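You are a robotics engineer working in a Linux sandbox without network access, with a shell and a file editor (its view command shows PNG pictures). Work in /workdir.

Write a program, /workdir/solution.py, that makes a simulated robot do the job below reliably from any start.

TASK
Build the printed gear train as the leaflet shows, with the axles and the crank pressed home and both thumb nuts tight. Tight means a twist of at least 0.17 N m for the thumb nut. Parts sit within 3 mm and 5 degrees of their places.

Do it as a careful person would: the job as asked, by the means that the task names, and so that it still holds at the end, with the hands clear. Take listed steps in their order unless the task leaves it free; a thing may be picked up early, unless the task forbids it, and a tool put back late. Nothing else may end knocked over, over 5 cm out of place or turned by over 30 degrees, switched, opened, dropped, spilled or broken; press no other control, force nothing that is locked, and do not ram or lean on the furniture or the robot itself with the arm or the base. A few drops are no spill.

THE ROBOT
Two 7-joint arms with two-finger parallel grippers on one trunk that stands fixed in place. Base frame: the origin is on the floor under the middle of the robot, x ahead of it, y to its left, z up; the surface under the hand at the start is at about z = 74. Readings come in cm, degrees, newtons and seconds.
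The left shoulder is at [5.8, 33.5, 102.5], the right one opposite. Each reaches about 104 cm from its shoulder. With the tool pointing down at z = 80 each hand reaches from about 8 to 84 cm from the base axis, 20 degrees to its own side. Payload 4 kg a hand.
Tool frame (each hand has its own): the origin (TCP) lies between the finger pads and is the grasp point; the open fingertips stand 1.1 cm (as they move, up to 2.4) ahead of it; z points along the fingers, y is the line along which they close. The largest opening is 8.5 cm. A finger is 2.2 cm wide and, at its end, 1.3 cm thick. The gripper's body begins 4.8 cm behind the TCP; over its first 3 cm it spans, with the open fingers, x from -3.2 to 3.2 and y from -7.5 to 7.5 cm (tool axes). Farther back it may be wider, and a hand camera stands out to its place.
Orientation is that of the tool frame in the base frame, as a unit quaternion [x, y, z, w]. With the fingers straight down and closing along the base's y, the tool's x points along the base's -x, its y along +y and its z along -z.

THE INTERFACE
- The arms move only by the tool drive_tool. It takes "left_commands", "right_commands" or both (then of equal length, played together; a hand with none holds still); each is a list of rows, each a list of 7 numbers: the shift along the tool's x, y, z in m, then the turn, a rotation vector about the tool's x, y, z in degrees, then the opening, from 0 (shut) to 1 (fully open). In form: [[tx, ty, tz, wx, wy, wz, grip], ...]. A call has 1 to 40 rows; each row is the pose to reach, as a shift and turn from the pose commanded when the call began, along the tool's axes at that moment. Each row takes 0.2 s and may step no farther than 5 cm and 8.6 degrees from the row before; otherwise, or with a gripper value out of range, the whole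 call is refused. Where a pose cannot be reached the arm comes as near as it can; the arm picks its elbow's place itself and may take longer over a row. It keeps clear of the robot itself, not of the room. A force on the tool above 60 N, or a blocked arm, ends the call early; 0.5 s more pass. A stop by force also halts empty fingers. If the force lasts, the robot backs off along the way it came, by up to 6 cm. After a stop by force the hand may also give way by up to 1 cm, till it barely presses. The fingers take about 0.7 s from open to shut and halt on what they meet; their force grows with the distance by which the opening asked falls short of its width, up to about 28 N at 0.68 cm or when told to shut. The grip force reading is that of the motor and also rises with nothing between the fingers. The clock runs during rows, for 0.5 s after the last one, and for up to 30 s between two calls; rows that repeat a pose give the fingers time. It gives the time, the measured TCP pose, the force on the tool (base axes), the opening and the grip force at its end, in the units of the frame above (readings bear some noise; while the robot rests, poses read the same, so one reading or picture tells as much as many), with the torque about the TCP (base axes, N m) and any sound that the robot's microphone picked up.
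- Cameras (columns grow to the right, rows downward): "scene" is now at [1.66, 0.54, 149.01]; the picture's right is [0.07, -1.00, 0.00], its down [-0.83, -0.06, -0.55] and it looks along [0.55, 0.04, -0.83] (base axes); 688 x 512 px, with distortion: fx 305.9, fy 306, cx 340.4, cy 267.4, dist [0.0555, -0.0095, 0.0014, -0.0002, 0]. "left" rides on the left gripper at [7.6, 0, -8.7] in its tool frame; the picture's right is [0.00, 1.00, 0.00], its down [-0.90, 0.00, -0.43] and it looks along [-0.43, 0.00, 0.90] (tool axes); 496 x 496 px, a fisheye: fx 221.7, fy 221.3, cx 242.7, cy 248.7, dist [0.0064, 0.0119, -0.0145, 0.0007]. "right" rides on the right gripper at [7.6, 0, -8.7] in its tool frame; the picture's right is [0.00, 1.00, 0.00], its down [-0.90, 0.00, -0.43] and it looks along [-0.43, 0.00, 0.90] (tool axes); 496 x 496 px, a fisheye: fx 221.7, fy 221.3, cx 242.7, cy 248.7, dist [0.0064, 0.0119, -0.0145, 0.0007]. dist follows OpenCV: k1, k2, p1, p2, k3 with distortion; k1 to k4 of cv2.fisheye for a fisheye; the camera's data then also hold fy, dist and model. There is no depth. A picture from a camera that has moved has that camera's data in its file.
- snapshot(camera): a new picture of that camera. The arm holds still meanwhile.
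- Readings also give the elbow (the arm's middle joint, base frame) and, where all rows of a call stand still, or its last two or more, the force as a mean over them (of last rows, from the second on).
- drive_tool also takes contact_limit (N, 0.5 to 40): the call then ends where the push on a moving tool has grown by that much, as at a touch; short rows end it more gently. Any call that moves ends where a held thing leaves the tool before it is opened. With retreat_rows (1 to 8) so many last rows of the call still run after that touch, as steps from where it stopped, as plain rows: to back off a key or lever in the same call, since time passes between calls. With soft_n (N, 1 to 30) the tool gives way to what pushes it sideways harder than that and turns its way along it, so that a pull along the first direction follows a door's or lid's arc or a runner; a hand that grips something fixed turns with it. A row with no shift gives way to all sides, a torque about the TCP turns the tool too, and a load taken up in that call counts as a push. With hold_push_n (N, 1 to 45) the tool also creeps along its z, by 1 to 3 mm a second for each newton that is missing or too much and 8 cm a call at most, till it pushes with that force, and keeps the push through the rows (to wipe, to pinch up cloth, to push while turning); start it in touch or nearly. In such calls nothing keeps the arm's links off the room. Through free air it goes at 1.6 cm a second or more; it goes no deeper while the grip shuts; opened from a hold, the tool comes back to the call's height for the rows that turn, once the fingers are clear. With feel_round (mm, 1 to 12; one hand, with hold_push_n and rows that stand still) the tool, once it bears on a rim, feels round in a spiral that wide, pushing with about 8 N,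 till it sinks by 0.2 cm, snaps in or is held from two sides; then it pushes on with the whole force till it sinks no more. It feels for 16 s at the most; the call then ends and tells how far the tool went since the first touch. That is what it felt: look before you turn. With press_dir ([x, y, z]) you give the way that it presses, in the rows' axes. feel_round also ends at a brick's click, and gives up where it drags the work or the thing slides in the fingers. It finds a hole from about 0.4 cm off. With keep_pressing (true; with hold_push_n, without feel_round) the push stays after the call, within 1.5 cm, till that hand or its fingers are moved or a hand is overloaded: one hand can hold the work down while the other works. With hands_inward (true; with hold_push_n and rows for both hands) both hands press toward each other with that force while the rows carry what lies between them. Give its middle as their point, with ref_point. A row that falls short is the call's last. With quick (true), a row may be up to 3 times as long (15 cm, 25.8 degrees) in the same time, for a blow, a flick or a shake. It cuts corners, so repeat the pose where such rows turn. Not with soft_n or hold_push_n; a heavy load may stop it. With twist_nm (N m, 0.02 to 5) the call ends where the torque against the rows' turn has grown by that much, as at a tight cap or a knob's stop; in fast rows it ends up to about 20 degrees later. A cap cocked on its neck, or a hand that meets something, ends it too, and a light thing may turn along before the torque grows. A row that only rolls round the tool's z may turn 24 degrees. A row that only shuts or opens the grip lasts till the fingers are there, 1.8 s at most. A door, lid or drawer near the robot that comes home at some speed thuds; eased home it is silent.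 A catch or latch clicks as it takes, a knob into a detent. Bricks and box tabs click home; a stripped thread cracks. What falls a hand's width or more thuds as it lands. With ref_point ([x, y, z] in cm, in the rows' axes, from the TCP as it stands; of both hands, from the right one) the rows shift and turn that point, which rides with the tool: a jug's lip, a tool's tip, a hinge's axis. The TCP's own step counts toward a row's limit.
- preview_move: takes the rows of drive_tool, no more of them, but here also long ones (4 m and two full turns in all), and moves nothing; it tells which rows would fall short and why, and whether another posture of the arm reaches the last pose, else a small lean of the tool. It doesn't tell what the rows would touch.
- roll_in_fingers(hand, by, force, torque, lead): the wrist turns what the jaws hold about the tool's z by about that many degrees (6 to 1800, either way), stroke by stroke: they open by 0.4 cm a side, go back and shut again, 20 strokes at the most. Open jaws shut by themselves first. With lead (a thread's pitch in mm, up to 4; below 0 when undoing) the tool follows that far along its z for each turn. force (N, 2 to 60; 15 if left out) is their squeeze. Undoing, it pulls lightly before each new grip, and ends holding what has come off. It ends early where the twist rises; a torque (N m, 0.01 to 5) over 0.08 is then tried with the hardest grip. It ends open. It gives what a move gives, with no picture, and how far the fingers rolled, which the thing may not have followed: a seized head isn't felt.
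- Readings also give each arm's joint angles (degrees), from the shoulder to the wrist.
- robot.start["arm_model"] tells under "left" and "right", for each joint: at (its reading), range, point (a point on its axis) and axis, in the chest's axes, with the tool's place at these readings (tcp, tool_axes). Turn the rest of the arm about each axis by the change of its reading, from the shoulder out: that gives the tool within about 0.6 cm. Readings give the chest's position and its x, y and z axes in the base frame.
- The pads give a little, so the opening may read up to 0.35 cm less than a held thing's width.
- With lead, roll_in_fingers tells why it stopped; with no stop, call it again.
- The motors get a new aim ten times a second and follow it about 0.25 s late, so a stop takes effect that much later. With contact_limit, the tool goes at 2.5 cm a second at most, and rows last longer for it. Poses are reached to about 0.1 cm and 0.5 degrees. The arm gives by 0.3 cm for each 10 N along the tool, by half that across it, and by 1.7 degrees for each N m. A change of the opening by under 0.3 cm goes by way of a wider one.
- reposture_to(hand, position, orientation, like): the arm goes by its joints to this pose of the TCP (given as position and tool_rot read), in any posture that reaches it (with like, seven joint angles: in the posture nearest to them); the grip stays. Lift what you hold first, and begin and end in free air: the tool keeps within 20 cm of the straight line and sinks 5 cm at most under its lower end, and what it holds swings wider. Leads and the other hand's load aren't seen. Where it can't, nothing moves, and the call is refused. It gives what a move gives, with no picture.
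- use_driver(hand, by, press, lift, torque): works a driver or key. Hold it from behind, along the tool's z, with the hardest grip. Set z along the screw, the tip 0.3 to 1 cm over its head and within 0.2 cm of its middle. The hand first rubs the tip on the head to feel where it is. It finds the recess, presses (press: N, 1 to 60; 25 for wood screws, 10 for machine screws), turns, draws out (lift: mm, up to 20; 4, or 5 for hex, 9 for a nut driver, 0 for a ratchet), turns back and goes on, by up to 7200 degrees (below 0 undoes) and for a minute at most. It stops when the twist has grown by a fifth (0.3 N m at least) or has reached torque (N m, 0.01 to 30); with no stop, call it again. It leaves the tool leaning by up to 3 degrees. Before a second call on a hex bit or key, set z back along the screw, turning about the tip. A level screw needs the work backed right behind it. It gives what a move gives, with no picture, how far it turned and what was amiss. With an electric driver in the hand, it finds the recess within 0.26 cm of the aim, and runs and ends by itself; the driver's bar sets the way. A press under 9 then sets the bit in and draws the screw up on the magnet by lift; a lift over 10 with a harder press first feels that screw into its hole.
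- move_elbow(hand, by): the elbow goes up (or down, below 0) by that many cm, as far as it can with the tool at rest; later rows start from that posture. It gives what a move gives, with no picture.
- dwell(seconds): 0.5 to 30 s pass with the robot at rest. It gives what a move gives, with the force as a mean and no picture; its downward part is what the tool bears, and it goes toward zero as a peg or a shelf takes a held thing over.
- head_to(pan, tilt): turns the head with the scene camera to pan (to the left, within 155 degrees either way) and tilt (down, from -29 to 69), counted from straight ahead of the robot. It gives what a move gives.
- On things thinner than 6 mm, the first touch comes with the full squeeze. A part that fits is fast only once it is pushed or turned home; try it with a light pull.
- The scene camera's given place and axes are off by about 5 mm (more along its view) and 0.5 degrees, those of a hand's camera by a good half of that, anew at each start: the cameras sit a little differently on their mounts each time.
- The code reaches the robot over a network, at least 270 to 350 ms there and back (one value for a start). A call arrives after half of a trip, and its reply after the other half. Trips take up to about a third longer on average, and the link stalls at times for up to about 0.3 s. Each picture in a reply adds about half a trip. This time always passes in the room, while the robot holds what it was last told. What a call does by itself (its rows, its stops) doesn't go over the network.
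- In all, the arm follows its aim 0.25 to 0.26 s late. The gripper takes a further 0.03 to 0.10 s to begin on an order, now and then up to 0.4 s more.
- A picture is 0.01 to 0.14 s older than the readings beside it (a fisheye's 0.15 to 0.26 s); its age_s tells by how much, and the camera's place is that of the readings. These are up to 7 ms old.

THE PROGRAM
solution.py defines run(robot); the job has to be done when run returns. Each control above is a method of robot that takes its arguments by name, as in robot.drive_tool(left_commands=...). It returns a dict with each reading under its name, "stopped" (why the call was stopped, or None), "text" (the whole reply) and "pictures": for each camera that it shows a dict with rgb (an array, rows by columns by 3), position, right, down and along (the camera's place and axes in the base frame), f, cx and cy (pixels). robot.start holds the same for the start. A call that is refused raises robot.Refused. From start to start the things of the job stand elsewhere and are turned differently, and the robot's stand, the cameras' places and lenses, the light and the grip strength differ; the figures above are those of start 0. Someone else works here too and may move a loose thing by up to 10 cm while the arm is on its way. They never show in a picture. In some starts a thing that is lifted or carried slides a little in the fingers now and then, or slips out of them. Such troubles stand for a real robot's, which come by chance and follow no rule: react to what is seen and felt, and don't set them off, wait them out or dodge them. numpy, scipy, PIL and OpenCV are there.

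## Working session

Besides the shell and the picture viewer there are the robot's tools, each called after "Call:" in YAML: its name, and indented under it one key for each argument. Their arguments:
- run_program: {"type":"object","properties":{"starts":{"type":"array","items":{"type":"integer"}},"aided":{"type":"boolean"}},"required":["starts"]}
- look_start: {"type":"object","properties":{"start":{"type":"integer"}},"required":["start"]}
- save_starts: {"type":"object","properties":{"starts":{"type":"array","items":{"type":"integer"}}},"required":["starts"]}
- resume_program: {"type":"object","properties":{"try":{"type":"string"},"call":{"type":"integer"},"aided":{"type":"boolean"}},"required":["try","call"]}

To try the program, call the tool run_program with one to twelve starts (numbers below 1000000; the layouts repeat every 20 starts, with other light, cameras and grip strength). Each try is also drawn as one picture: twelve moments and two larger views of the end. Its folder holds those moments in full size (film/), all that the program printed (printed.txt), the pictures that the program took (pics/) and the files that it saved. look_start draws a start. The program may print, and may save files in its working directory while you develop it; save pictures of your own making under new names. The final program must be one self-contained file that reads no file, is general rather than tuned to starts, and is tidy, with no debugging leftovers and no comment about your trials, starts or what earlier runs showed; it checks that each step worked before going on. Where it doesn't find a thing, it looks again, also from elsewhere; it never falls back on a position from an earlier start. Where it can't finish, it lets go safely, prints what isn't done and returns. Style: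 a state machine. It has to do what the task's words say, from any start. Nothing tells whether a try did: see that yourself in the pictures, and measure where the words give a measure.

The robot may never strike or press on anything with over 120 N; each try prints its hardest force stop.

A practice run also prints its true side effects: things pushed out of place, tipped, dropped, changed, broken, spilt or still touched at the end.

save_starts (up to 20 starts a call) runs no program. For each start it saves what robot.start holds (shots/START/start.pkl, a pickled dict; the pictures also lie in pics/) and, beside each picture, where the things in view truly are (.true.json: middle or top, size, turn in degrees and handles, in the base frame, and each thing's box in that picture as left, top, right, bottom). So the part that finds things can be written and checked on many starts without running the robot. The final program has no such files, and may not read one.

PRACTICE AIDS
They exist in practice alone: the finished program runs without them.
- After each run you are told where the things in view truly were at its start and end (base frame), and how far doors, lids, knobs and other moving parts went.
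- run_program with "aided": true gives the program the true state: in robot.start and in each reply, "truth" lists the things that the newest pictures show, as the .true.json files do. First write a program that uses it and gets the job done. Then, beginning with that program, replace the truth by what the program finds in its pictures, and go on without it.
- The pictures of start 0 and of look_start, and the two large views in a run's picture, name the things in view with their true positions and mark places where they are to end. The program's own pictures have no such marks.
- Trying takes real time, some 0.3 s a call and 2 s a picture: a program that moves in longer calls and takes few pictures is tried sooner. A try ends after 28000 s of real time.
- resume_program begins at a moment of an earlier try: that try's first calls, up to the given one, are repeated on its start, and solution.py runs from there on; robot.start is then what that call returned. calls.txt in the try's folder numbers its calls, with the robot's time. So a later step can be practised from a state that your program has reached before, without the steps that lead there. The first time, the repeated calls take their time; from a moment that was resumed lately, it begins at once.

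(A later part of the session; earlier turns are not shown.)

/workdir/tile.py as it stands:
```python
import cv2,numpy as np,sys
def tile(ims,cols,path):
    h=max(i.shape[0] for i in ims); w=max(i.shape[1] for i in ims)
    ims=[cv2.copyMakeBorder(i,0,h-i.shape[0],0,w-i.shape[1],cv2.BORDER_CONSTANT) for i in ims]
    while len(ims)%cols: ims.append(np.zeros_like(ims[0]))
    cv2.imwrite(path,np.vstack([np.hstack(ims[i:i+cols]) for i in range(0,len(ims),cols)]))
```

```bash
cd /workdir && cat src/50_hand.py src/60_plan.py
```

```text
class Hand:
    """One arm. Rows are relative to the commanded pose, so that pose is tracked here as aim and turn."""

    FULL_OPENING = 8.6
    UPPER_ARM, FOREARM, WRIST_TO_TCP = 42.1, 31.4, 31.0
    PARKED_JOINTS = [-50.0, 26.0, -47.0, 95.0, 20.0, 68.0, 133.0]

    def __init__(self, robot, name):
        self.robot, self.name, self.reply = robot, name, robot.start
        self.side = 1 if name == "left" else -1
        self.shoulder = np.add(robot.start["chest position"], robot.start["arm_model"][name]["point"][1])
        self.parking = Pose((46, self.side * 46, 98), facing(self.side * 45))
        self.aim, self.turn, self.opening = self.position, self.rotation, self.width
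        self.mount, self.bias = np.zeros(6), np.zeros(3)
        self.holding = self.tugged = False

    def reading(self, key):
        return np.array(self.reply[f"{self.name}_{key}"], float)

    position = property(lambda self: self.reading("position"))
    rotation = property(lambda self: Rot.from_quat(self.reading("tool_rot")))
    pose = property(lambda self: Pose(self.position, self.rotation))
    commanded = property(lambda self: Pose(self.aim, self.turn))
    force = property(lambda self: self.reading("contact_force"))
    moment = property(lambda self: self.reading("moment"))
    snapped = property(lambda self: "snap" in self.reply["text"])
    width = property(lambda self: float(self.reading("gripper_width")))

    def look(self):
        return View(self.robot.snapshot(camera=self.name)["pictures"][self.name], self)

    def split(self, rotation):
        """An orientation as its lean and its yaw, the yaw counted the way that the wrist can roll."""
        lean = swing(-UP, rotation.apply(UP))
        yaw = bearing((lean.inv() * rotation).apply([-1, 0, 0]))
        return lean.as_rotvec(), self.side * ((self.side * yaw + 35) % 360 - 35)

    def strain(self, pose):
        """0 for an easy pose, more near the arm's limits, infinite beyond them."""
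        span = pose.p - self.WRIST_TO_TCP * pose.axis - self.shoulder
        length, across = np.linalg.norm(span), -self.side * pose.p[1]
        if not 26.8 < length < 72.4 or across > 24:
            return np.inf
        upward = UP - span * span[2] / length ** 2
        bend = np.arccos((length ** 2 + self.FOREARM ** 2 - self.UPPER_ARM ** 2) / (2 * length * self.FOREARM))
        forearm = span / length * np.cos(bend) - upward / np.linalg.norm(upward) * np.sin(bend)
        roll = self.side * (self.split(pose.r)[1] - 0.6 * bearing(span))
        if forearm @ pose.axis < np.cos(np.radians(111)) or not -5 < roll < 290:
            return np.inf
        return max(0, length - 66) / 3 + max(0, 31 - length) / 2 + max(0, across) / 15 + abs(roll - 100) / 100

    def steps(self, start, goal, pace):
        """Poses along a straight line, each within a row's limits of the one before."""
        (lean0, yaw0), (lean1, yaw1) = self.split(start.r), self.split(goal.r)
        degrees = abs(yaw1 - yaw0) + np.degrees(np.linalg.norm(lean1 - lean0))
        count = int(max(1, np.ceil(np.linalg.norm(goal.p - start.p) / pace - 1e-6), np.ceil(degrees / 8.2)))
        return [Pose(start.p + (goal.p - start.p) * t,
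                     Rot.from_rotvec(lean0 + (lean1 - lean0) * t) * facing(yaw0 + (yaw1 - yaw0) * t))
                for t in np.arange(1, count + 1) / count]

    def play(self, poses, **options):
        """Drives through the poses, in as many calls as it takes. Returns why it stopped, or None."""
        while poses:
            rows, back = [], self.turn.inv()
            for pose in poses[:40]:
                turn = (back * pose.r).as_rotvec(degrees=True)
                if np.linalg.norm(turn) > 170:
                    break
                rows.append([*(back.apply(pose.p - self.aim) / 100), *turn, min(1.0, self.opening / self.FULL_OPENING)])
            goal, poses = poses[len(rows) - 1], poses[len(rows):]
            self.reply = self.robot.drive_tool(**{f"{self.name}_commands": rows}, **options)
            stopped, short = self.reply["stopped"], "out of reach" in self.reply["text"]
            if stopped or short or "hold_push_n" in options:
                self.adopt()
            else:
                self.track(goal)
            self.tugged |= self.force[2] < -4 or "heard: pop" in self.reply["text"]
            if self.holding and self.width < 0.3:
                self.holding = False
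                raise Slipped(f"a part slipped out of the {self.name} hand")
            if stopped:
                return stopped
            if short and (np.linalg.norm(goal.p - self.aim) > 0.5 or (goal.r * self.turn.inv()).magnitude() > 0.04):
                raise OutOfReach(f"the {self.name} hand cannot reach its goal")
            if short and poses:
                poses = self.steps(self.commanded, poses[0], 4.5) + poses[1:]
        return None

    def adopt(self):
        """After a stop the commanded pose is where the tool is, and deeper by what the arm gives."""
        self.aim, self.turn = self.position - 0.05 * max(0.0, self.force[2]) * UP, self.rotation

    def track(self, goal):
        """In free air a part of the difference between the goal and the reading is put down to drift."""
        self.aim, self.turn = goal.p, goal.r
        if np.linalg.norm(self.force) < 2.5:
            self.aim = self.aim + 0.45 * (self.position - self.aim)
            self.turn = Rot.from_rotvec(0.4 * (self.rotation * self.turn.inv()).as_rotvec()) * self.turn

    def follow(self, legs, **options):
        """Goes through (pose, cm a row) legs."""
        poses = [self.commanded]
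        for goal, pace in legs:
            poses += self.steps(poses[-1], goal, pace)
        return self.play(poses[1:], **options)

    def travel(self, legs):
        """Like follow, through free air."""
        stopped = self.follow(legs)
        if stopped:
            raise Trouble(f"the {self.name} hand was stopped on its way: {stopped}")

    def shift(self, by, pace=1.0, **options):
        return self.follow([(Pose(self.aim + by, self.turn), pace)], **options)

    def stay(self, rows=2, **options):
        return self.play([self.commanded] * rows, **options)

    def settle(self, goal, within=0.1):
        """Corrects the last fraction of a millimetre."""
        for _ in range(3):
            if np.linalg.norm((self.position - goal.p) * [1, 1, 0.4]) < within and (goal.r * self.rotation.inv()).magnitude() < 0.007:
                return
            self.follow([(goal, 1.0)])

    def set_opening(self, opening):
        self.opening, self.holding = opening, False
        self.stay()

    def roll(self, by, torque):
        """Screws on what is between the fingers and turns the open fingers back. Returns why it ended early, or None."""
        before, wrist = self.commanded, self.reading("joint angles")[-1]
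        self.reply = self.robot.roll_in_fingers(hand=self.name, by=by, torque=torque, lead=1.0)
        stopped, rough = self.reply["stopped"], self.side * (self.reading("joint angles")[-1] - wrist)
        self.opening, self.holding = max(self.width, 3.5), False
        self.adopt()
        back = rough + wrap(before.yaw - self.commanded.yaw - rough)
        self.play([Pose(self.aim, spin(turn) * self.turn) for turn in np.linspace(0, back, int(abs(back) / 20) + 2)])
        return stopped

    def take_posture(self):
        """Brings the arm to its parking pose in its usual posture."""
        self.reply = self.robot.reposture_to(hand=self.name, position=list(self.parking.p),
                                             orientation=list(self.parking.r.as_quat()), like=self.PARKED_JOINTS)
        self.adopt()


TRAVEL = TABLE + 12.0
GAP = 1.4
DETOUR = 8.0


@lru_cache(maxsize=None)
def gripper_points(width):
    return np.vstack([box(low, high, np.ceil(np.abs(np.subtract(high, low)) / spacing).astype(int) + 1)
                      for (low, high), spacing in zip(gripper_boxes(width), [0.7, 1.2, 1.5] * 2 + [2.0] * 3)])


def pitch_of(up):
    """How far the tool leans toward its camera's side from a direction given in its own axes."""
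    return float(np.degrees(np.arctan2(-up[0], -up[2])))


class Grasp:
    """A way to take a part: with which hand and hold, where the tool goes, and how the part then sits in it.

    Set down with the tool at the pitch `release`, the part ends upright if `rights` and else as it lay."""

    def __init__(self, hand, part, hold, pose, tool):
        self.hand, self.hold, self.tool = hand, hold, tool
        self.held = tool.inverse() * pose
        self.pitch = pitch_of(self.held.axis)
        self.release = float(np.clip(self.pitch, -75, 45))
        self.tilt_left = abs(self.pitch - self.release)
        self.rights = self.tilt_left < (72 if part.kind == "gear" else 1)
        if not self.rights:
            self.release = pitch_of(tool.r.inv().apply(UP))
        self.direct, self.cost = False, 0.0


class Planner:
    """Chooses grasps, places and ways for one part by the arms' reach and by what stands in the way."""

    def __init__(self, bench, hands, part):
        self.bench, self.hands, self.part = bench, hands, part
        heights = bench.heights(but=[part])
        self.near, self.wide = (cv2.dilate(heights, cv2.getStructuringElement(cv2.MORPH_ELLIPSE, (n, n))) for n in (3, 9))

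    def overlap(self, heights, points):
        """How deep the points lie in the things on the table; below 0 where they are clear of them."""
        return float((TABLE + heights[self.bench.grid.index(points)] - points[:, 2]).max())

    def crowding(self, tool, opening):
        """0 where the gripper has room, about 1 where it is close to something, far more where it hits."""
        points = tool(gripper_points(round(opening, 1))) - 0.05 * UP
        return sum(weight * np.clip(self.overlap(heights, points), 0, 3) for heights, weight in ((self.near, 8), (self.wide, 1)))

    def way(self, hand, goal, held=None):
        """Legs to the goal: up, across and down. A part is carried slowly and no higher than need be."""
        pace, body = 2.0 if held else 4.5, gripper_points(round(max(hand.opening, hand.width), 1))
        start = Pose(at(hand.aim, 0), hand.turn)
        poses = [start] + hand.steps(start, Pose(at(goal.p, 0), goal.r), pace)
        need = np.array([self.overlap(self.wide, pose(body)) + 1.2 for pose in poses])
        if held:
            need = np.maximum(need, [self.overlap(self.wide, (pose * held)(self.part.points)) + self.part.leeway for pose in poses])
        need = np.clip(maximum_filter1d(need, 3), TABLE if held else TRAVEL, TABLE + 28)
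        need[[0, -1]] = np.maximum(need[[0, -1]], [hand.aim[2], goal.p[2]])
        levels = np.minimum(np.maximum.accumulate(need), np.maximum.accumulate(need[::-1])[::-1])
        legs = [(Pose(at(pose.p, level), pose.r), pace) for pose, level in zip(poses, levels)]
        rise, descent = [(legs[0][0], 2.0), legs[0]], [legs[-1], (goal, 2.0)]
        return rise * bool(levels[0] > hand.aim[2] + 0.3) + legs[1:] + descent[int(levels[-1] < goal.p[2] + 0.3):]

    def effort(self, hand, tool, hold):
        """The cost of going down to this pose."""
        strain = max(hand.strain(tool), hand.strain(Pose(at(tool.p, max(TRAVEL, tool.p[2])), tool.r)))
        return strain if np.isinf(strain) else strain + self.crowding(tool, hold.width + GAP)

    def tool_on(self, pose, hold, rotation):
        """Where the tool, turned this way, holds the part without touching the table."""
        pitch, tip = pitch_of(rotation.inv().apply(pose.axis)), tip_length(hold.width)
        if self.part.kind == "gear" and abs(pitch) > 45:
            pad, height = [0, 0, tip - 0.7], 0.4
        else:
            corner = 0.75 * np.clip(pitch / 20, -1, 1)
            pad, height = [corner, 0, tip], hold.height + (1.1 - abs(corner)) * abs(np.sin(np.radians(pitch)))
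        tool = Pose(pose([hold.x, 0, height]) - rotation.apply(pad), rotation)
        lowest = tool(box((-1.1, -hold.width / 2 - 1.3, tip), (1.1, hold.width / 2 + 1.3, tip)))[:, 2].min()
        return Pose(tool.p + UP * max(0.0, TABLE + 0.15 - lowest), rotation)

    @staticmethod
    def orientations(pose):
        """Tool orientations whose fingers close square to the part's axis."""
        if pose.tilt < 30:
            return [pose.r * facing(yaw, pitch) for yaw in range(0, 360, 15) for pitch in (0, -15, 15, -30)]
        yaws = np.arange(0, 360, 30 if pose.tilt > 172 else 180) + bearing(pose.axis)
        return [facing(yaw, pitch) for yaw in yaws for pitch in (0, 16, 28, 40, 47, -20, -46, -65)]

    def grasps(self, pose):
        part, ends = self.part, [pose]
        if part.reversible and pose.tilt > 45:
            ends.append(pose * Pose(2 * part.middle, OVER))
        holds = part.holds[-1:] if part.kind == "gear" and pose.tilt > 45 else part.holds
        for end, hold in product(ends, holds):
            for rotation in self.orientations(end):
                if abs((end.r.inv() * rotation).apply([0, 1, 0])[0]) > np.sin(np.radians(hold.slack)) + 1e-6:
                    continue
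                tool = self.tool_on(end, hold, rotation)
                for hand in self.hands:
                    effort = self.effort(hand, tool, hold)
                    if np.isfinite(effort):
                        grasp = Grasp(hand, part, hold, end, tool)
                        grasp.cost = effort + abs(hold.x) / 2 + (180 - tool.tilt) / 20 + abs(grasp.release) / 30
                        grasp.cost += grasp.tilt_left / 40 if grasp.rights else DETOUR
                        yield grasp

    def over_seat(self, hand, held):
        """The cost and the tool's pose with the held part on its seat, the fingers closing across the base."""
        part, seat, options = self.part, self.bench.base * self.part.seat, []
        square = spin(-held.inverse().yaw if part.round else 0)
        for turn in (0, 180, 20, -20, 160, 200) if part.round else (0,):
            tool = seat * Pose((0, 0, 0), spin(turn) * square) * held.inverse()
            above = Pose(tool.p + UP * (TABLE + STUD_TOP + part.leeway - seat.p[2]), tool.r)
            options.append((max(hand.strain(tool), hand.strain(above)) + 2 * (turn % 180 > 0), tool))
        return min(options, key=lambda option: option[0])

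    def best_grasp(self, pose, tried=()):
        """The best grasp, where possible one from which the part can go straight to its seat."""
        grasps, best = list(self.grasps(pose)), None
        for grasp in grasps:
            grasp.cost += 3 * sum(grasp.hand is old.hand and grasp.hold == old.hold
                                  and (grasp.tool.r * old.tool.r.inv()).magnitude() < 0.4 for old in tried)
        for grasp in sorted(grasps, key=lambda grasp: grasp.cost):
            if best and grasp.cost > best.cost:
                break
            square = grasp.hold.for_fitting and pose.tilt < 4 and (abs(grasp.pitch) < 1 or self.part.kind == "bridge")
            fitting = self.over_seat(grasp.hand, grasp.held)[0] if square else np.inf
            grasp.direct = bool(np.isfinite(fitting))
            grasp.cost += fitting if grasp.direct else DETOUR
            best = grasp if best is None or grasp.cost < best.cost else best
        return best

    def rest_for(self, grasp, held):
        """A free place where the held part can be set down so that it can be taken again in a better way."""
        bench, part, grid, hand = self.bench, self.part, self.bench.grid, grasp.hand
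        free = bench.bare & (self.near == 0)
        room = cv2.distanceTransform(free.astype(np.uint8), cv2.DIST_L2, 3)[::7, ::7] * grid.cell
        places, seat = grid.xy[::7, ::7], bench.base(part.seat.p)
        cost = (np.linalg.norm(places - hand.aim[:2], axis=-1) + np.linalg.norm(places - seat[:2], axis=-1)) / 30
        cost += 0.5 * (7 - np.minimum(room - 0.5 * min(part.radius, 3), 7))
        usable = (room > 3) & (np.abs(places[..., 0] - bench.base.p[0] - 8) < 20)
        best = (np.inf, None)
        for xy, price in sorted(zip(places[usable], cost[usable]), key=lambda option: option[1])[:60]:
            if price + 3 + DETOUR * (not grasp.rights) > best[0]:
                break
            poses = [part.resting(xy, facing(yaw, grasp.release) * held.r) for yaw in range(0, 360, 30)]
            efforts = [self.effort(hand, pose * held.inverse(), grasp.hold)
                       + 20 * (self.overlap(self.wide, pose(part.points)) > 0.1) for pose in poses]
            for effort, pose in sorted(zip(efforts, poses), key=lambda option: option[0])[:1 if part.round and grasp.rights else 5]:
                after = part.resting(xy, spin(pose.yaw)) if grasp.rights else pose
                again = self.best_grasp(after) if effort < 6 else None
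                if again and (again.direct if grasp.rights else again.rights):
                    best = min(best, (price + effort + again.cost, pose), key=lambda option: option[0])
        if best[1] is None:
            raise Trouble(f"there is no free place for the {part.name}")
        return best[1]
```

```bash
cd /workdir && cat src/70_job.py src/dev_common.py src/dev_run.py
```

```text
NUT_TORQUE = 0.25
PATIENCE = 14


class Job:
    """The state machine. Each state is a method that returns the next state."""

    def __init__(self, robot):
        self.robot, self.bench = robot, Bench()
        self.hands = [Hand(robot, "left"), Hand(robot, "right")]
        self.hand, self.calibrated = self.hands[0], False
        self.part = self.grasp = self.held = self.trouble = None
        self.tried, self.setbacks, self.surveys = [], 0, 0

    def run(self):
        state = self.prepare
        while state:
            try:
                state = state()
            except (Trouble, self.robot.Refused) as trouble:
                state = self.note(trouble)

    def note(self, trouble):
        print(f"Setback: {trouble}.")
        self.trouble, self.setbacks = trouble, self.setbacks + 1
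        return self.recover if self.setbacks <= PATIENCE else self.give_up

    # Moving and looking

    def planner(self):
        return Planner(self.bench, self.hands, self.part)

    def go(self, goal):
        self.hand.travel(self.planner().way(self.hand, goal, self.held if self.hand.holding else None))

    def rise(self, level=TRAVEL):
        if self.hand.aim[2] < level - 0.3:
            self.hand.shift(UP * (level - self.hand.aim[2]), 1.5)

    def park(self, hand):
        self.hand = hand
        if np.linalg.norm(hand.aim - hand.parking.p) > 2:
            self.go(hand.parking)
            if np.abs(hand.reading("joint angles") - hand.PARKED_JOINTS).max() > 20:
                hand.take_posture()

    def use(self, hand):
        self.park(self.hands[1 - self.hands.index(hand)])
        self.hand = hand

    def look_from(self, poses):
        """A picture from the first of the poses that the hand can get to, in a list; empty if there is none."""
        hand, planner = self.hand, self.planner()
        for pose in poses:
            if hand.strain(pose) + 9 * planner.crowding(pose, hand.opening) < 9:
                try:
                    self.go(pose)
                except OutOfReach:
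                    hand.adopt()
                return [hand.look()]
        return []

    def look_down_on(self, point, beyond=0.0):
        """A picture from as nearly over the point as the hand can get, or from a little short of it."""
        rotation = self.grasp.tool.r
        upright = facing(self.hand.split(rotation)[1])
        poses = [Pose(at(point - share * r.apply(CAMERA_IN_TOOL + [beyond, 0, 0]), TRAVEL + lift), r)
                 for lift in (0, 5) for share in (1, 0.7, 0.4, 0) for r in (upright, rotation)]
        views = self.look_from(poses)
        if not views:
            raise Lost(f"the {self.part.name} cannot be looked at")
        return views

    def look_around(self, point):
        """Slanting pictures of a point from as many sides as the hand can get to."""
        hand, views = self.hand, []
        yaws = hand.side * np.arange(10, 290, 90)
        hand.opening = hand.FULL_OPENING
        for yaw in yaws if hand.side * hand.split(hand.turn)[1] < 145 else yaws[::-1]:
            rotations = [facing(yaw, pitch) for pitch in (15, 0, -15)]
            views += self.look_from(Pose(at(point + r.apply([2, 0, -7]), TRAVEL + lift), r) for lift in (0, 3) for r in rotations)
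        return views

    def look_with_both(self, poses_of):
        views = []
        for hand in sorted(self.hands, key=lambda hand: hand is not self.hand):
            self.use(hand)
            hand.opening = hand.FULL_OPENING
            for pose in poses_of(hand):
                views += self.look_from([pose])
        return views

    def plan(self):
        self.grasp = self.planner().best_grasp(self.part.pose, self.tried)
        if self.grasp is None:
            raise Lost(f"no hand reaches the {self.part.name}")
        self.use(self.grasp.hand)
        self.hand.opening = self.grasp.hold.width + GAP

    def hover(self):
        """Holds the open fingers just over the part."""
        tool, part = self.grasp.tool, self.part
        clearance = part.pose(part.points)[:, 2].max() + 1.2 - tool(gripper_points(round(self.hand.opening, 1)))[:, 2].min()
        pose = Pose(tool.p + UP * clearance, tool.r)
        if np.linalg.norm(pose.p - self.hand.aim) > 0.5 or (pose.r * self.hand.turn.inv()).magnitude() > 0.05:
            self.go(pose)
        return pose

    def close_on(self, tool):
        """Lowers the open fingers to this pose and grips the part."""
        hand, width = self.hand, self.grasp.hold.width
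        stopped = hand.follow([(Pose(tool.p + 0.5 * UP, tool.r), 0.5), (tool, 0.2)], contact_limit=4)
        if stopped and hand.position[2] > tool.p[2] + 0.3:
            raise Lost(f"the fingers met something beside the {self.part.name}")
        hand.set_opening(0)
        if abs(hand.width - width) > 0.35:
            raise Lost(f"the fingers did not close on the {self.part.name}")
        hand.holding = self.part.handled = True

    def let_go(self):
        self.hand.set_opening(self.grasp.hold.width + 1.1)
        self.rise(TRAVEL + 2.5 * (self.part.kind == "crank"))

    def raised(self, by, turn=0.0, aside=(0, 0)):
        """The tool's pose with the part so far above its seat, turned about its axis and shifted aside."""
        seat = self.bench.base * self.part.seat
        return seat * Pose(at(aside, by), spin(turn)) * seat.inverse() * self.goal

    def gap(self):
        """How far the held part still is from its seat."""
        return float(self.hand.position[2] - self.goal.p[2])

    def mouth(self):
        """How far the part is from its seat when it meets its post."""
        return self.part.entry - self.part.seat.p[2]

    def stir(self, top, bottom, radius, turn=0.0):
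        """Lowers the part a little in a widening spiral, so that posts find their holes."""
        share, angle = np.arange(1, 41) / 40, np.arange(40) * np.pi / 4
        width = np.minimum(np.minimum(1.0, 1.15 * share), 8 * (1 - share))
        self.hand.play([self.raised(top + (bottom - top) * t, turn * w * np.sin(0.37 * a), radius * w * np.array([np.cos(a), np.sin(a)]))
                        for t, a, w in zip(share, angle, width)])

    # Finding and taking

    def prepare(self):
        for hand in self.hands:
            hand.take_posture()
        return self.survey

    def survey(self):
        """Looks over the whole table and finds the base, the rack and the parts that are still loose."""
        bench, aside = self.bench, (0, 5, -5)[self.surveys % 3]
        self.surveys += 1

        def row(hand, x):
            return [Pose((x, hand.side * (y - aside), 96), facing(hand.side * 20, 8)) for y in (35, 12)]

        def round_base(hand):
            turns = [(hand.side * yaw, pitch) for yaw, pitch in ((20, 22), (20, 0), (110, 0), (200, 0), (200, -22))]
            return [Pose(at(bench.base.p + facing(yaw).apply([0.3 * pitch, 0, 0]) - facing(yaw, pitch).apply(CAMERA_IN_TOOL), 89),
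                         facing(yaw, pitch)) for yaw, pitch in (turns[1::2] if self.calibrated else turns)]

        views = []
        if self.part and self.part.handled and self.part.pose:
            views += self.look_around(self.part.pose(self.part.middle))
        views += self.look_with_both(lambda hand: row(hand, 45))
        guess = bench.find_base(views)
        bench.base = bench.base or guess
        views += self.look_with_both(lambda hand: row(hand, min(bench.base.p[0] + 21, 68)) + round_base(hand))
        if not self.calibrated:
            base, agreeing = calibrate(self.hands, views, bench.BASE_RIM, bench.base)
            bench.base, self.calibrated = Pose(at(base.p, TABLE), base.r), agreeing > 0.75
            if not self.calibrated:
                bench.base = None
                raise Lost("the pictures of the base do not agree")
        bench.follow_base(views, [guess])
        bench.find_loose(views)
        return self.choose

    def choose(self):
        """Takes the next step of the leaflet."""
        part = next((part for part in self.bench.parts if not part.fitted), None)
        if part is None:
            return self.finish
        if part is not self.part:
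            self.part, self.tried, self.setbacks = part, [], 0
        if part.entered:
            return self.resume
        if part.pose is None:
            raise Lost(f"the {part.name} is nowhere to be seen")
        return self.find

    def find(self):
        """Looks at the part from close by to learn exactly how it stands."""
        part = self.part
        self.plan()
        if part.kind in ("axle", "bridge"):
            return self.find_axle if part.kind == "axle" else self.find_bridge
        standing = part.pose.tilt < 4 and abs(part.pose.p[2] - TABLE) < 0.1
        return self.find_standing if standing and not self.tried else self.inspect

    def find_axle(self):
        bench, part = self.bench, self.part
        top = part.pose(2 * part.middle)
        tops = axle_tops(self.look_down_on(top, 1.5)[0], top, 1.5)
        if not tops:
            raise Lost(f"{part.name} is not where it was")
        part.pose = Pose(tops[0] - 2 * part.middle)
        return self.pick

    def find_bridge(self):
        part = self.part
        views = self.look_down_on(part.pose([4, 0, 0])) + self.look_down_on(part.pose([AXLE_X[0], 0, 0]))
        part.pose = self.bench.measure_bridge(views, part.pose)
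        return self.pick

    def find_standing(self):
        bench, part = self.bench, self.part
        views = self.look_down_on(part.pose(part.middle))
        pose, overlap = bench.match(part, views, part.pose(part.middle))
        if overlap < 0.45:
            raise Lost(f"the {part.name} is not where it was")
        part.pose = pose
        if overlap < 0.75 or pose.tilt > 4:
            return self.inspect
        self.plan()
        self.hover()
        views.append(self.hand.look())
        sliding = [X, Y] if part.round else [X, Y, YAW]
        free, overlaps = fit_outline(views, part, pose, sliding + [Z], reach=0.3)
        if overlaps[1] < 0.3:
            raise Lost(f"the {part.name} has moved")
        if min(overlaps) < 0.75 or abs(free.p[2] - TABLE) > 0.25:
            return self.inspect
        part.pose = fit_outline(views, part, pose, sliding, reach=0.2)[0]
        return self.pick

    def inspect(self):
        """Looks from all sides at a part that may lie, lean, or sit on its post."""
        bench, part = self.bench, self.part
        point = part.pose(part.middle)
        pose, overlap = bench.examine(part, self.look_down_on(point) + self.look_around(point), point)
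        if overlap < 0.62:
            bench.dismissed.append((part.kind, point))
            raise Lost(f"the {part.name} is not where it was taken to be")
        part.pose = pose
        offset = pose(part.middle) - (bench.base * part.seat)(part.middle)
        if np.linalg.norm(offset[:2]) < 0.45 and min(pose.tilt, 180 - pose.tilt * part.reversible) < 15:
            part.entered = part.kind in ("nut", "crank") and offset[2] < self.mouth() - 0.3
            part.fitted = not part.entered and abs(offset[2]) < 0.42
        return self.choose if part.entered or part.fitted else self.pick

    def pick(self):
        self.plan()
        hand, part, grasp = self.hand, self.part, self.grasp
        self.tried.append(grasp)
        hand.settle(self.hover(), 0.13)
        self.close_on(grasp.tool)
        self.held = hand.pose.inverse() * grasp.tool * grasp.held
        self.held = Pose(self.held.p * [1, 0, 1] + grasp.held.p * [0, 1, 0], grasp.held.r)
        if hand.shift(UP * 1.3, 0.5, contact_limit=12):
            hand.holding = False
            raise Lost(f"the {part.name} does not come free")
        return self.offer if grasp.direct else self.set_down

    def set_down(self):
        """Stands the part on a free place, from where it can be taken in a better way."""
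        hand, part = self.hand, self.part
        pose = self.planner().rest_for(self.grasp, self.held)
        tool = pose * self.held.inverse()
        self.go(Pose(tool.p + part.leeway * UP, tool.r))
        hand.follow([(Pose(tool.p - 0.8 * UP, tool.r), 0.1)], contact_limit=2)
        place = hand.pose(self.held(part.middle))
        part.pose = part.resting(place, spin(pose.yaw) if self.grasp.rights else pose.r)
        self.tried = [self.grasp] * (self.grasp.tilt_left > 1)
        self.let_go()
        return self.survey if self.grasp.direct else self.find

    # Fitting

    def offer(self):
        """Carries the part to the base, measures both once more, and holds it just over its place."""
        bench, hand, part = self.bench, self.hand, self.part
        self.goal = self.planner().over_seat(hand, self.held)[1]
        self.go(self.raised(self.mouth() + part.leeway))
        if abs(hand.width - self.grasp.hold.width) > 0.35:
            raise Slid(f"the {part.name} has turned in the fingers")
        view = hand.look()
        self.held = bench.in_hand(part, view, self.held)
        bench.follow_base([view.without([(view.tool * self.held)(solid) for solid in part.solids])])
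        self.goal = self.planner().over_seat(hand, self.held)[1]
        if hand.follow([(self.raised(self.mouth() + 0.5), 0.22)], contact_limit=4) and self.gap() > self.mouth() + 0.55:
            raise Slid(f"the {part.name} has slid down in the fingers")
        hand.settle(self.raised(self.mouth() + 0.5))
        return self.lay_bridge if part.kind == "bridge" else self.enter

    def enter(self):
        """Lowers the part onto its post or into its hole, feeling for the way if it lands on the rim."""
        hand, part, mouth = self.hand, self.part, self.mouth()
        hand.follow([(self.raised(0.3 if part.kind == "nut" else mouth - 0.45), 0.1)], contact_limit=2.5)
        if part.pressed or self.gap() > mouth - 0.33:
            hand.stay(4, hold_push_n=17 if part.pressed else 5, feel_round=4)
        if self.gap() > mouth - 0.33 and not hand.snapped:
            raise Trouble(f"the {part.name} does not go in")
        part.entered = part.pressed or part.kind == "nut"
        if part.pressed:
            return self.check if hand.snapped and abs(self.gap()) < 0.3 else self.press
        return self.screw if part.kind == "nut" else self.lower

    def lower(self):
        """Slides the part down its post. A gear that lands on teeth is lifted and turned a little."""
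        hand, turn, stirs = self.hand, 0.0, 0
        paces = ((1.15, 0.35), (0.6, 0.07), (-0.2, 0.13)) if self.part.kind == "gear" else ((0.7, 0.35), (-0.2, 0.13))
        for next_turn in (9.0, 4.5, -4.5, 6.7, 2.2, -2.2, -6.7, 0.0):
            if self.gap() > 0.12:
                hand.follow([(self.raised(level, turn), pace) for level, pace in paces if level < self.gap()], contact_limit=2.8)
            if self.gap() < 0.35 or stirs == 2:
                break
            if self.part.kind == "gear" and self.gap() < 1.15:
                hand.follow([(self.raised(1.2, turn), 0.1)], contact_limit=4)
                if self.gap() < 1.0:
                    break
                hand.follow([(self.raised(1.2, next_turn), 0.3)])
                turn = next_turn
            else:
                stirs += 1
                self.stir(self.gap() - 0.05, self.gap() - 0.2, 0.14)
        return self.check

    def lay_bridge(self):
        """Works the bridge over the studs and the pinion, and then over the axles."""
        hand, mouth = self.hand, self.mouth()
        hand.follow([(self.raised(mouth - 0.4), 0.05)], contact_limit=2)
        level = min(self.gap(), mouth + 0.15)
        for attempt in range(4):
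            self.stir(level - 0.1 - 0.05 * attempt, level - 0.3 - 0.05 * attempt, 0.2 + 0.06 * attempt, 0.3 * attempt)
            hand.follow([(self.raised(level - 0.5), 0.05)])
            hand.stay(3)
            if np.linalg.norm(hand.moment[:2]) < 0.12 and hand.force[2] < 1.5:
                break
        for attempt in range(6):
            hand.follow([(self.raised(-0.2), 0.08)], contact_limit=3)
            if self.gap() < 0.42:
                return self.check
            level, push = self.gap(), 0.08 * (attempt % 3)
            self.stir(level - 0.1 - push, level - 0.3 - push, 0.22 + 0.02 * attempt)
            if self.gap() > level - 0.3:
                hand.follow([(self.raised(level + 0.3), 0.1)])
        raise Trouble("the bridge does not go down over the axles")

    def resume(self):
        """Goes back to a part that is on its place but not home yet."""
        part = self.part
        part.pose = self.bench.base * part.seat
        self.plan()
        self.goal = self.grasp.tool
        self.hover()
        return self.screw if part.kind == "nut" else self.press

    def press(self):
        """Presses a part that has entered home with the closed fingertips."""
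        hand, part = self.hand, self.part
        top = self.bench.base(part.seat.p + UP * part.painted[0][:, 2].max()) + UP * tip_length(0)
        self.let_go()
        hand.set_opening(0)
        hand.follow([(Pose(top + 1.8 * UP, hand.turn), 0.6)], contact_limit=4)
        hand.follow([(Pose(top - 0.3 * UP, hand.turn), 0.15)], contact_limit=3)
        hand.stay(8, hold_push_n=30)
        short = hand.position[2] - top[2]
        self.rise(TRAVEL + 2.5)
        if abs(short) > 0.25:
            part.entered = short > 0 and self.setbacks % 3 < 2
            raise Trouble(f"the {part.name} does not go home")
        return self.check

    def screw(self):
        """Runs the thumb nut down its stud till it bears."""
        hand = self.hand
        for _ in range(8):
            if not hand.holding:
                hand.follow([(self.raised(0.2), 0.2)], contact_limit=4)
            stopped = hand.roll(720, NUT_TORQUE)
            if stopped and "torque" in stopped:
                return self.tighten
            if stopped:
                break
        self.part.entered = False
        raise Misplaced(f"the {self.part.name} does not run down")

    def tighten(self):
        return self.check

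    def check(self):
        """Lets go and looks whether the part sits on its seat."""
        bench, hand, part = self.bench, self.hand, self.part
        self.let_go()
        part.pose, part.entered = bench.base * part.seat, False
        if part.kind != "axle":
            view = hand.look()
            bench.follow_base([view.without([part.pose(solid) for solid in part.solids])])
            if not bench.is_seated(part, view):
                raise Misplaced(f"the {part.name} is not on its seat")
        part.fitted = True
        for axle in bench.of_kind("axle")[1:]:
            if hand.tugged and axle is not part and axle.seat.p[0] == part.seat.p[0] and part.entry == AXLE_TOP:
                axle.fitted, axle.entered = False, True
        hand.tugged = False
        return self.choose

    # Setbacks and the end

    def recover(self):
        """Draws the hand back and decides where to go on."""
        hand, part, trouble = self.hand, self.part, self.trouble
        if hand.holding:
            clear = TABLE + part.entry + 1.0 - hand.pose(self.held(part.points))[:, 2].min()
            hand.shift(UP * np.clip(clear, 1.0, 6.0), 0.3, contact_limit=8)
            retry = self.grasp.direct and self.setbacks % 3 and not isinstance(trouble, (Slid, Lost))
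            return self.offer if retry else self.set_down
        if isinstance(trouble, Slipped):
            part.pose, part.entered = part.resting(hand.position, part.pose.r), False
        else:
            hand.set_opening(max(hand.width, self.grasp.hold.width if self.grasp else 0) + 1.1)
        self.rise()
        return self.inspect if isinstance(trouble, Misplaced) and part.kind != "bridge" else self.survey

    def give_up(self):
        print("Not done:", ", ".join(part.name for part in self.bench.parts if not part.fitted))

    def finish(self):
        for hand in sorted(self.hands, key=lambda hand: hand is not self.hand):
            self.park(hand)
        print("The gear train is built.")


def run(robot):
    Job(robot).run()


import pickle as _pk, time as _tm, traceback as _tb
np.set_printoptions(precision=2, suppress=True, linewidth=200)
_LOG = open('log.txt', 'w'); _SH = open('shots.pks', 'wb'); _ST = dict(n=0, truth=[], last=None, tag='')
def log(*a): print(f"{(_ST['last'] or {}).get('time_s', 0):6.1f}", *a, file=_LOG, flush=True)
class Spy:
    def __init__(s, robot): s.r = robot; s.start = robot.start; s.Refused = robot.Refused; _ST['last'] = robot.start
    def __getattr__(s, name):
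        f = getattr(s.r, name)
        def call(**kw):
            r = f(**kw)
            if name == 'snapshot':
                cam = kw['camera']; p = dict(r['pictures'][cam]); l = _ST['last']
                p['rgb'] = cv2.imencode('.png', np.asarray(p['rgb']), [cv2.IMWRITE_PNG_COMPRESSION, 1])[1]
                p.update(tag=_ST['tag'], hand=cam, truth=r.get('truth'), t=l['time_s'])
                if cam != 'scene': p.update(tcp=np.array(l[cam + '_position']), quat=l[cam + '_tool_rot'], width=l[cam + '_gripper_width'])
                _pk.dump(p, _SH); _SH.flush(); _ST['truth'] = r.get('truth') or []; log('snap', _ST['n'], cam, _ST['tag']); _ST['n'] += 1
                return r
            if 'time_s' not in r: return r
            _ST['last'] = r
            h = kw.get('hand') or ('left' if 'left_commands' in kw else 'right')
            ex = [l for l in r['text'].split('\n') if not l.startswith(('time_s', 'left_', 'right_', 'chest', 'head', 'stopped')) and 'joints allow' not in l]
            o = {k: v for k, v in kw.items() if 'commands' not in k and k not in ('hand', 'position', 'orientation', 'like')}
            log(' ', h[0], len(kw.get(h + '_commands', [])) or name, o or '', np.array(r[h + '_position']), 'F', np.array(r[h + '_contact_force']), 'M', np.array(r[h + '_moment']), 'w', r[h + '_gripper_width'], 'q', np.array(r[h + '_joint angles']).astype(int), r['stopped'] or '', ex or '')
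            return r
        return call
def _true_of(part, near):
    names = {'axle': 'steel axle', 'spacer': 'gear spacer', 'pinion': 'drive pinion', 'pillar': 'bridge pillar', 'bridge': 'gear bridge', 'gear': 'gear', 'nut': 'nut', 'crank': 'crank'}
    T = [t for t in _ST['truth'] if t['name'].endswith(names[part.kind])]
    return min(T, key=lambda t: np.linalg.norm(np.array(t['centre']) - near)) if T else None
def drive(job, state=None):
    state = state or job.prepare
    while state:
        _ST['tag'] = f"{state.__name__} {job.part.name if job.part else ''}"; c0 = _tm.process_time()
        log('==', _ST['tag']); name = state.__name__
        try:
            state = state()
        except (Trouble, job.robot.Refused) as trouble:
            log('!! TROUBLE', type(trouble).__name__, trouble); print(f"{_ST['last']['time_s']:.0f}s {name}", end=' '); _ST['tag'] = 'recover'
            state = job.note(trouble)
            if job.surveys > 5 or _ST['last']['time_s'] > 2400: state = job.give_up
        except Exception:
            log(_tb.format_exc()); print(_tb.format_exc()[-700:]); return
        p = job.part
        if name == 'survey':
            log('  base', job.bench.base and (job.bench.base.p, round(job.bench.base.yaw, 2)), 'mounts', *[h.mount.round(3).tolist().__repr__().replace(',', '') for h in job.hands], job.hands[0].bias)
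            for q in job.bench.parts: log('   ', q.name, q.pose and (q.pose.p, round(q.pose.tilt), round(q.pose.yaw)), getattr(q, 'score', ''))
        if name.startswith('find_') and p.pose:
            t = _true_of(p, p.pose(p.middle)); log('  found', p.pose(p.middle), round(p.pose.tilt, 1), round(p.pose.yaw, 1), 'true', t and (t['centre'], t.get('tilt')))
        if name == 'check': log('  CHECK', p.name, getattr(job, 'height', ''), getattr(job.bench, 'last_overlap', ''))
        if name in ('enter', 'lower', 'lay_bridge'): log('  GAP', name, p.name, round(job.gap(), 2))
        if name == 'pick' and job.grasp: log('  grasp', job.grasp.hand.name, job.grasp.hold, round(job.grasp.pitch), job.grasp.direct, round(job.grasp.cost, 1))
        if name == 'offer':
            T = [t for t in _ST['truth'] if 'base' in t['name']]
            log('  base', job.bench.base.p, round(job.bench.base.yaw, 2), 'true', T and (T[0]['centre'], T[0].get('yaw')), 'held', job.held.p, job.held.r.as_rotvec(degrees=True), 'goal', job.goal.p)
        if _tm.process_time() - c0 > 2: log(f'  cpu {_tm.process_time() - c0:.1f}')
class J(Job):
    def tighten(self):
        hand = self.hand
        hand.set_opening(0); hand.stay(3); log('TW shut', hand.moment, hand.split(hand.rotation)[1])
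        for nm in (0.2, 0.28) if self.part.name[-1] == '1' else (0.2,):
            st = hand.play([Pose(hand.aim, spin(-0.4 * k) * hand.turn) for k in range(1, 21)], twist_nm=nm)
            m = hand.moment; hand.stay(3); log('TW', nm, st, m, hand.moment, round(hand.split(hand.rotation)[1], 2))
            hand.play([Pose(hand.aim, spin(0.4) * hand.turn)] * 3); log('TW back', hand.moment, round(hand.split(hand.rotation)[1], 2))
        return self.check
    def enter(self):
        nxt = Job.enter(self)
        return self.press if self.part.kind == 'crank' and nxt == self.check else nxt
def run(robot):
    drive(J(Spy(robot)))
```

```bash
cd /workdir && cat dv.py t16.py; ls runs | tail -20
```

```text
import sys,glob,pickle,types,numpy as np,cv2
sys.path.insert(0,'/workdir')
from tile import tile
np.set_printoptions(precision=2,suppress=True,linewidth=200)
exec(''.join(open(f).read() for f in sorted(glob.glob('/workdir/src/[0-9]*.py'))))
class NS:
    def __init__(s,**k): s.__dict__.update(k)
def pks(run):
    d=glob.glob(f'/workdir/runs/{run}')[0]; import os
    if os.path.exists(d+'/shots.pkl'): return pickle.load(open(d+'/shots.pkl','rb'))
    S=[]; f=open(d+'/shots.pks','rb')
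    while True:
        try: p=pickle.load(f)
        except EOFError: return S
        p['rgb']=cv2.imdecode(p['rgb'],1); S.append(p)
def views(run,mounts=None,only=None):
    V=[]; H={h:NS(name=h,mount=np.zeros(6) if mounts is None else mounts[h],bias=np.zeros(3) if mounts is None else mounts.get('bias',np.zeros(3))) for h in('left','right')}
    for i,p in enumerate(pks(run)):
        if p['hand']=='scene': continue
        if only and not only(i,p): V.append(None); continue
        h=H.get(p['hand'])
        h.width,h.pose=p['width'],Pose(p['tcp'],Rot.from_quat(p['quat']))
        v=View(p,h); v.tag=p['tag']; v.truth=p['truth']; v.i=i; v.p=p; V.append(v)
    return V
DATA=['010_start8','010_start17']+['011_start%d'%s for s in(21,22,23,24,25,27,29,31,34,38,39)]
def crop(v,P,r=45,f=4):
    u=np.round(v.project(P)).astype(int); im=cv2.getRectSubPix(np.ascontiguousarray(v.rgb[...,::-1]),(2*r,2*r),(float(u[0]),float(u[1])))
    return cv2.resize(im,None,fx=f,fy=f,interpolation=cv2.INTER_CUBIC)
def label(im,t): cv2.putText(im,str(t),(4,16),0,.5,(0,0,255),1); return im
M=pickle.load(open('/workdir/mounts.pkl','rb'))
P={p.name:p for p in parts_in_order()}
def which(t):
    n=t['name'];h=t['size'][2]
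    if 'spacer' in n: return {0.9:'green spacer',1.8:'blue spacer',2.7:'purple spacer'}.get(h)
    return {'bridge pillar':'pillar 1','drive pinion':'pinion','output gear':'output gear','gear bridge':'bridge','steel axle':'axle 1'}.get(n)
def overlay(v,part,pose,r=45,f=4,mask=False):
    u=np.round(v.project(pose(part.middle))).astype(int); im=crop(v,pose(part.middle),r,f)
    if mask:
        m=(paint(v.balanced(),part.colour)*255*(0.4+0.6*v.valid)+40*~v.valid).clip(0,255).astype(np.uint8)
        im=cv2.cvtColor(cv2.resize(cv2.getRectSubPix(m,(2*r,2*r),(float(u[0]),float(u[1]))),None,fx=f,fy=f,interpolation=cv2.INTER_NEAREST),cv2.COLOR_GRAY2BGR)
    for s in part.solids:
        uv=(v.project(pose(s))-u+r)*f-.5
        cv2.polylines(im,[cv2.convexHull(np.round(uv*16).astype(np.int32))],True,(255,0,255),1,cv2.LINE_AA,4)
    return im
def runviews(run,only=None):
    import re
    d=glob.glob(f'/workdir/runs/{run}*')[0]
    l=[x for x in open(d+'/log.txt') if 'mounts' in x]
    m=None
    if l:
        a=re.findall(r'\[([^\]]*)\]',l[0].split('mounts')[1]); m={h:np.array(x.split(),float) for h,x in zip(('left','right'),a)}
        if len(a)>2: m['bias']=np.array(a[2].split(),float)
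    return views(d.split('/')[-1],m,(lambda i,p:i in only) if only is not None else None)
def sheet(ims,cols,name='a'):
    h=max(i.shape[0] for i in ims); w=max(i.shape[1] for i in ims); rows=-(-len(ims)//cols); S=np.zeros((rows*h,cols*w,3),np.uint8)
    for k,i in enumerate(ims): S[k//cols*h:k//cols*h+i.shape[0],k%cols*w:k%cols*w+i.shape[1]]=i
    cv2.imwrite(f'/workdir/v/{name}.png',S)
def whole(v,f=1): return label(cv2.resize(np.ascontiguousarray(v.rgb[...,::-1]),None,fx=f,fy=f,interpolation=cv2.INTER_AREA),f'{v.i} {v.tag}')
def survey_shots(run,k):
    import re
    L=open(glob.glob(f'/workdir/runs/{run}*')[0]+'/log.txt').read().split('\n'); out=[];cur=None
    for l in L:
        if '== survey' in l: cur=[]; out.append(cur)
        m=re.search(r'snap (\d+) \w+ survey',l)
        if m: cur.append(int(m[1]))
    return out if k is None else out[k]
def survey_views(run,k): return [v for v in runviews(run,survey_shots(run,k)) if v]
def base_at(run,t):
    import re
    L=[l for l in open(glob.glob(f'/workdir/runs/{run}*')[0]+'/log.txt') if ' base [' in l and 'held' in l and float(l.split()[0])<t][-1]
    m=re.search(r'base \[([^\]]*)\] (\S+)',L); return Pose(np.array(m[1].split(),float),spin(float(m[2])))
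from dv import *
import sys,time
def truth_axis(t): return t['centre'],t['tilt']
def bench_at(run,t,name):
    B=Bench(); B.base=base_at(run,t); k=[p.name for p in B.parts].index(name)
    for j,p in enumerate(B.parts): p.fitted=j<k
    B.parts[k].handled=True
    return B,B.parts[k]
if __name__=='__main__':
  for s,t0,t1,name,pt in ((41,825,850,'output gear',(39.5,-1,75)),(46,845,884,'pillar 1',(55.9,10,75)),(51,540,590,'blue gear',(52,-35.5,75)),(51,690,745,'output gear',(40.9,-1.5,75))):
    run=f'016_start{s}'; S=pks(run); idx=[i for i,p in enumerate(S) if t0<p['t']<t1 and 'find' in p['tag']][:5]
    V=[v for v in runviews(run,idx) if v]; B,part=bench_at(run,min(t0,600),name)
    c=time.time(); pose,ov=B.examine(part,V,np.array(pt,float)); print(s,name,len(V),pose(part.middle),round(pose.tilt,1),round(ov,2),round(time.time()-c,1),'s')
  for s,k,name,last in ((41,2,'output gear',(36.7,.2)),(46,2,'pillar 1',(56,10)),(51,2,'output gear',(38,-1)),(53,1,'green spacer',None),(44,2,'crank',None),(57,1,'thumb nut 1',(26.5,-13.9))):
    run=f'016_start{s}'; V=survey_views(run,k); B,part=bench_at(run,min(V[0].p['t'],640 if s==51 else 1e9),name); B.rack=Pose((70,0,74))
    part.handled=last is not None
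    if last: part.pose=Pose(at(last,74))
    c=time.time(); g=B.find_base(V[:4]); n=B.follow_base(V,[g]); B.find_loose(V); print(s,V[0].tag,len(V),'base',g.p,g.yaw,B.base.p,n,round(time.time()-c,1),'s', part.pose and (part.pose(part.middle),round(part.pose.tilt),round(part.score,2)),[p.name for p in B.parts if not p.fitted and not p.pose])
    if s==46: pickle.dump((B.base.p,B.base.yaw),open('/tmp/x','wb')); B46=B,part
013_start31
014_start0
015_start0
015_start2
015_start3
015_start5
015_start7
015_start9
016_start41
016_start44
016_start46
016_start48
016_start50
016_start51
016_start52
016_start53
016_start54
016_start57
016_start58
016_start59
```

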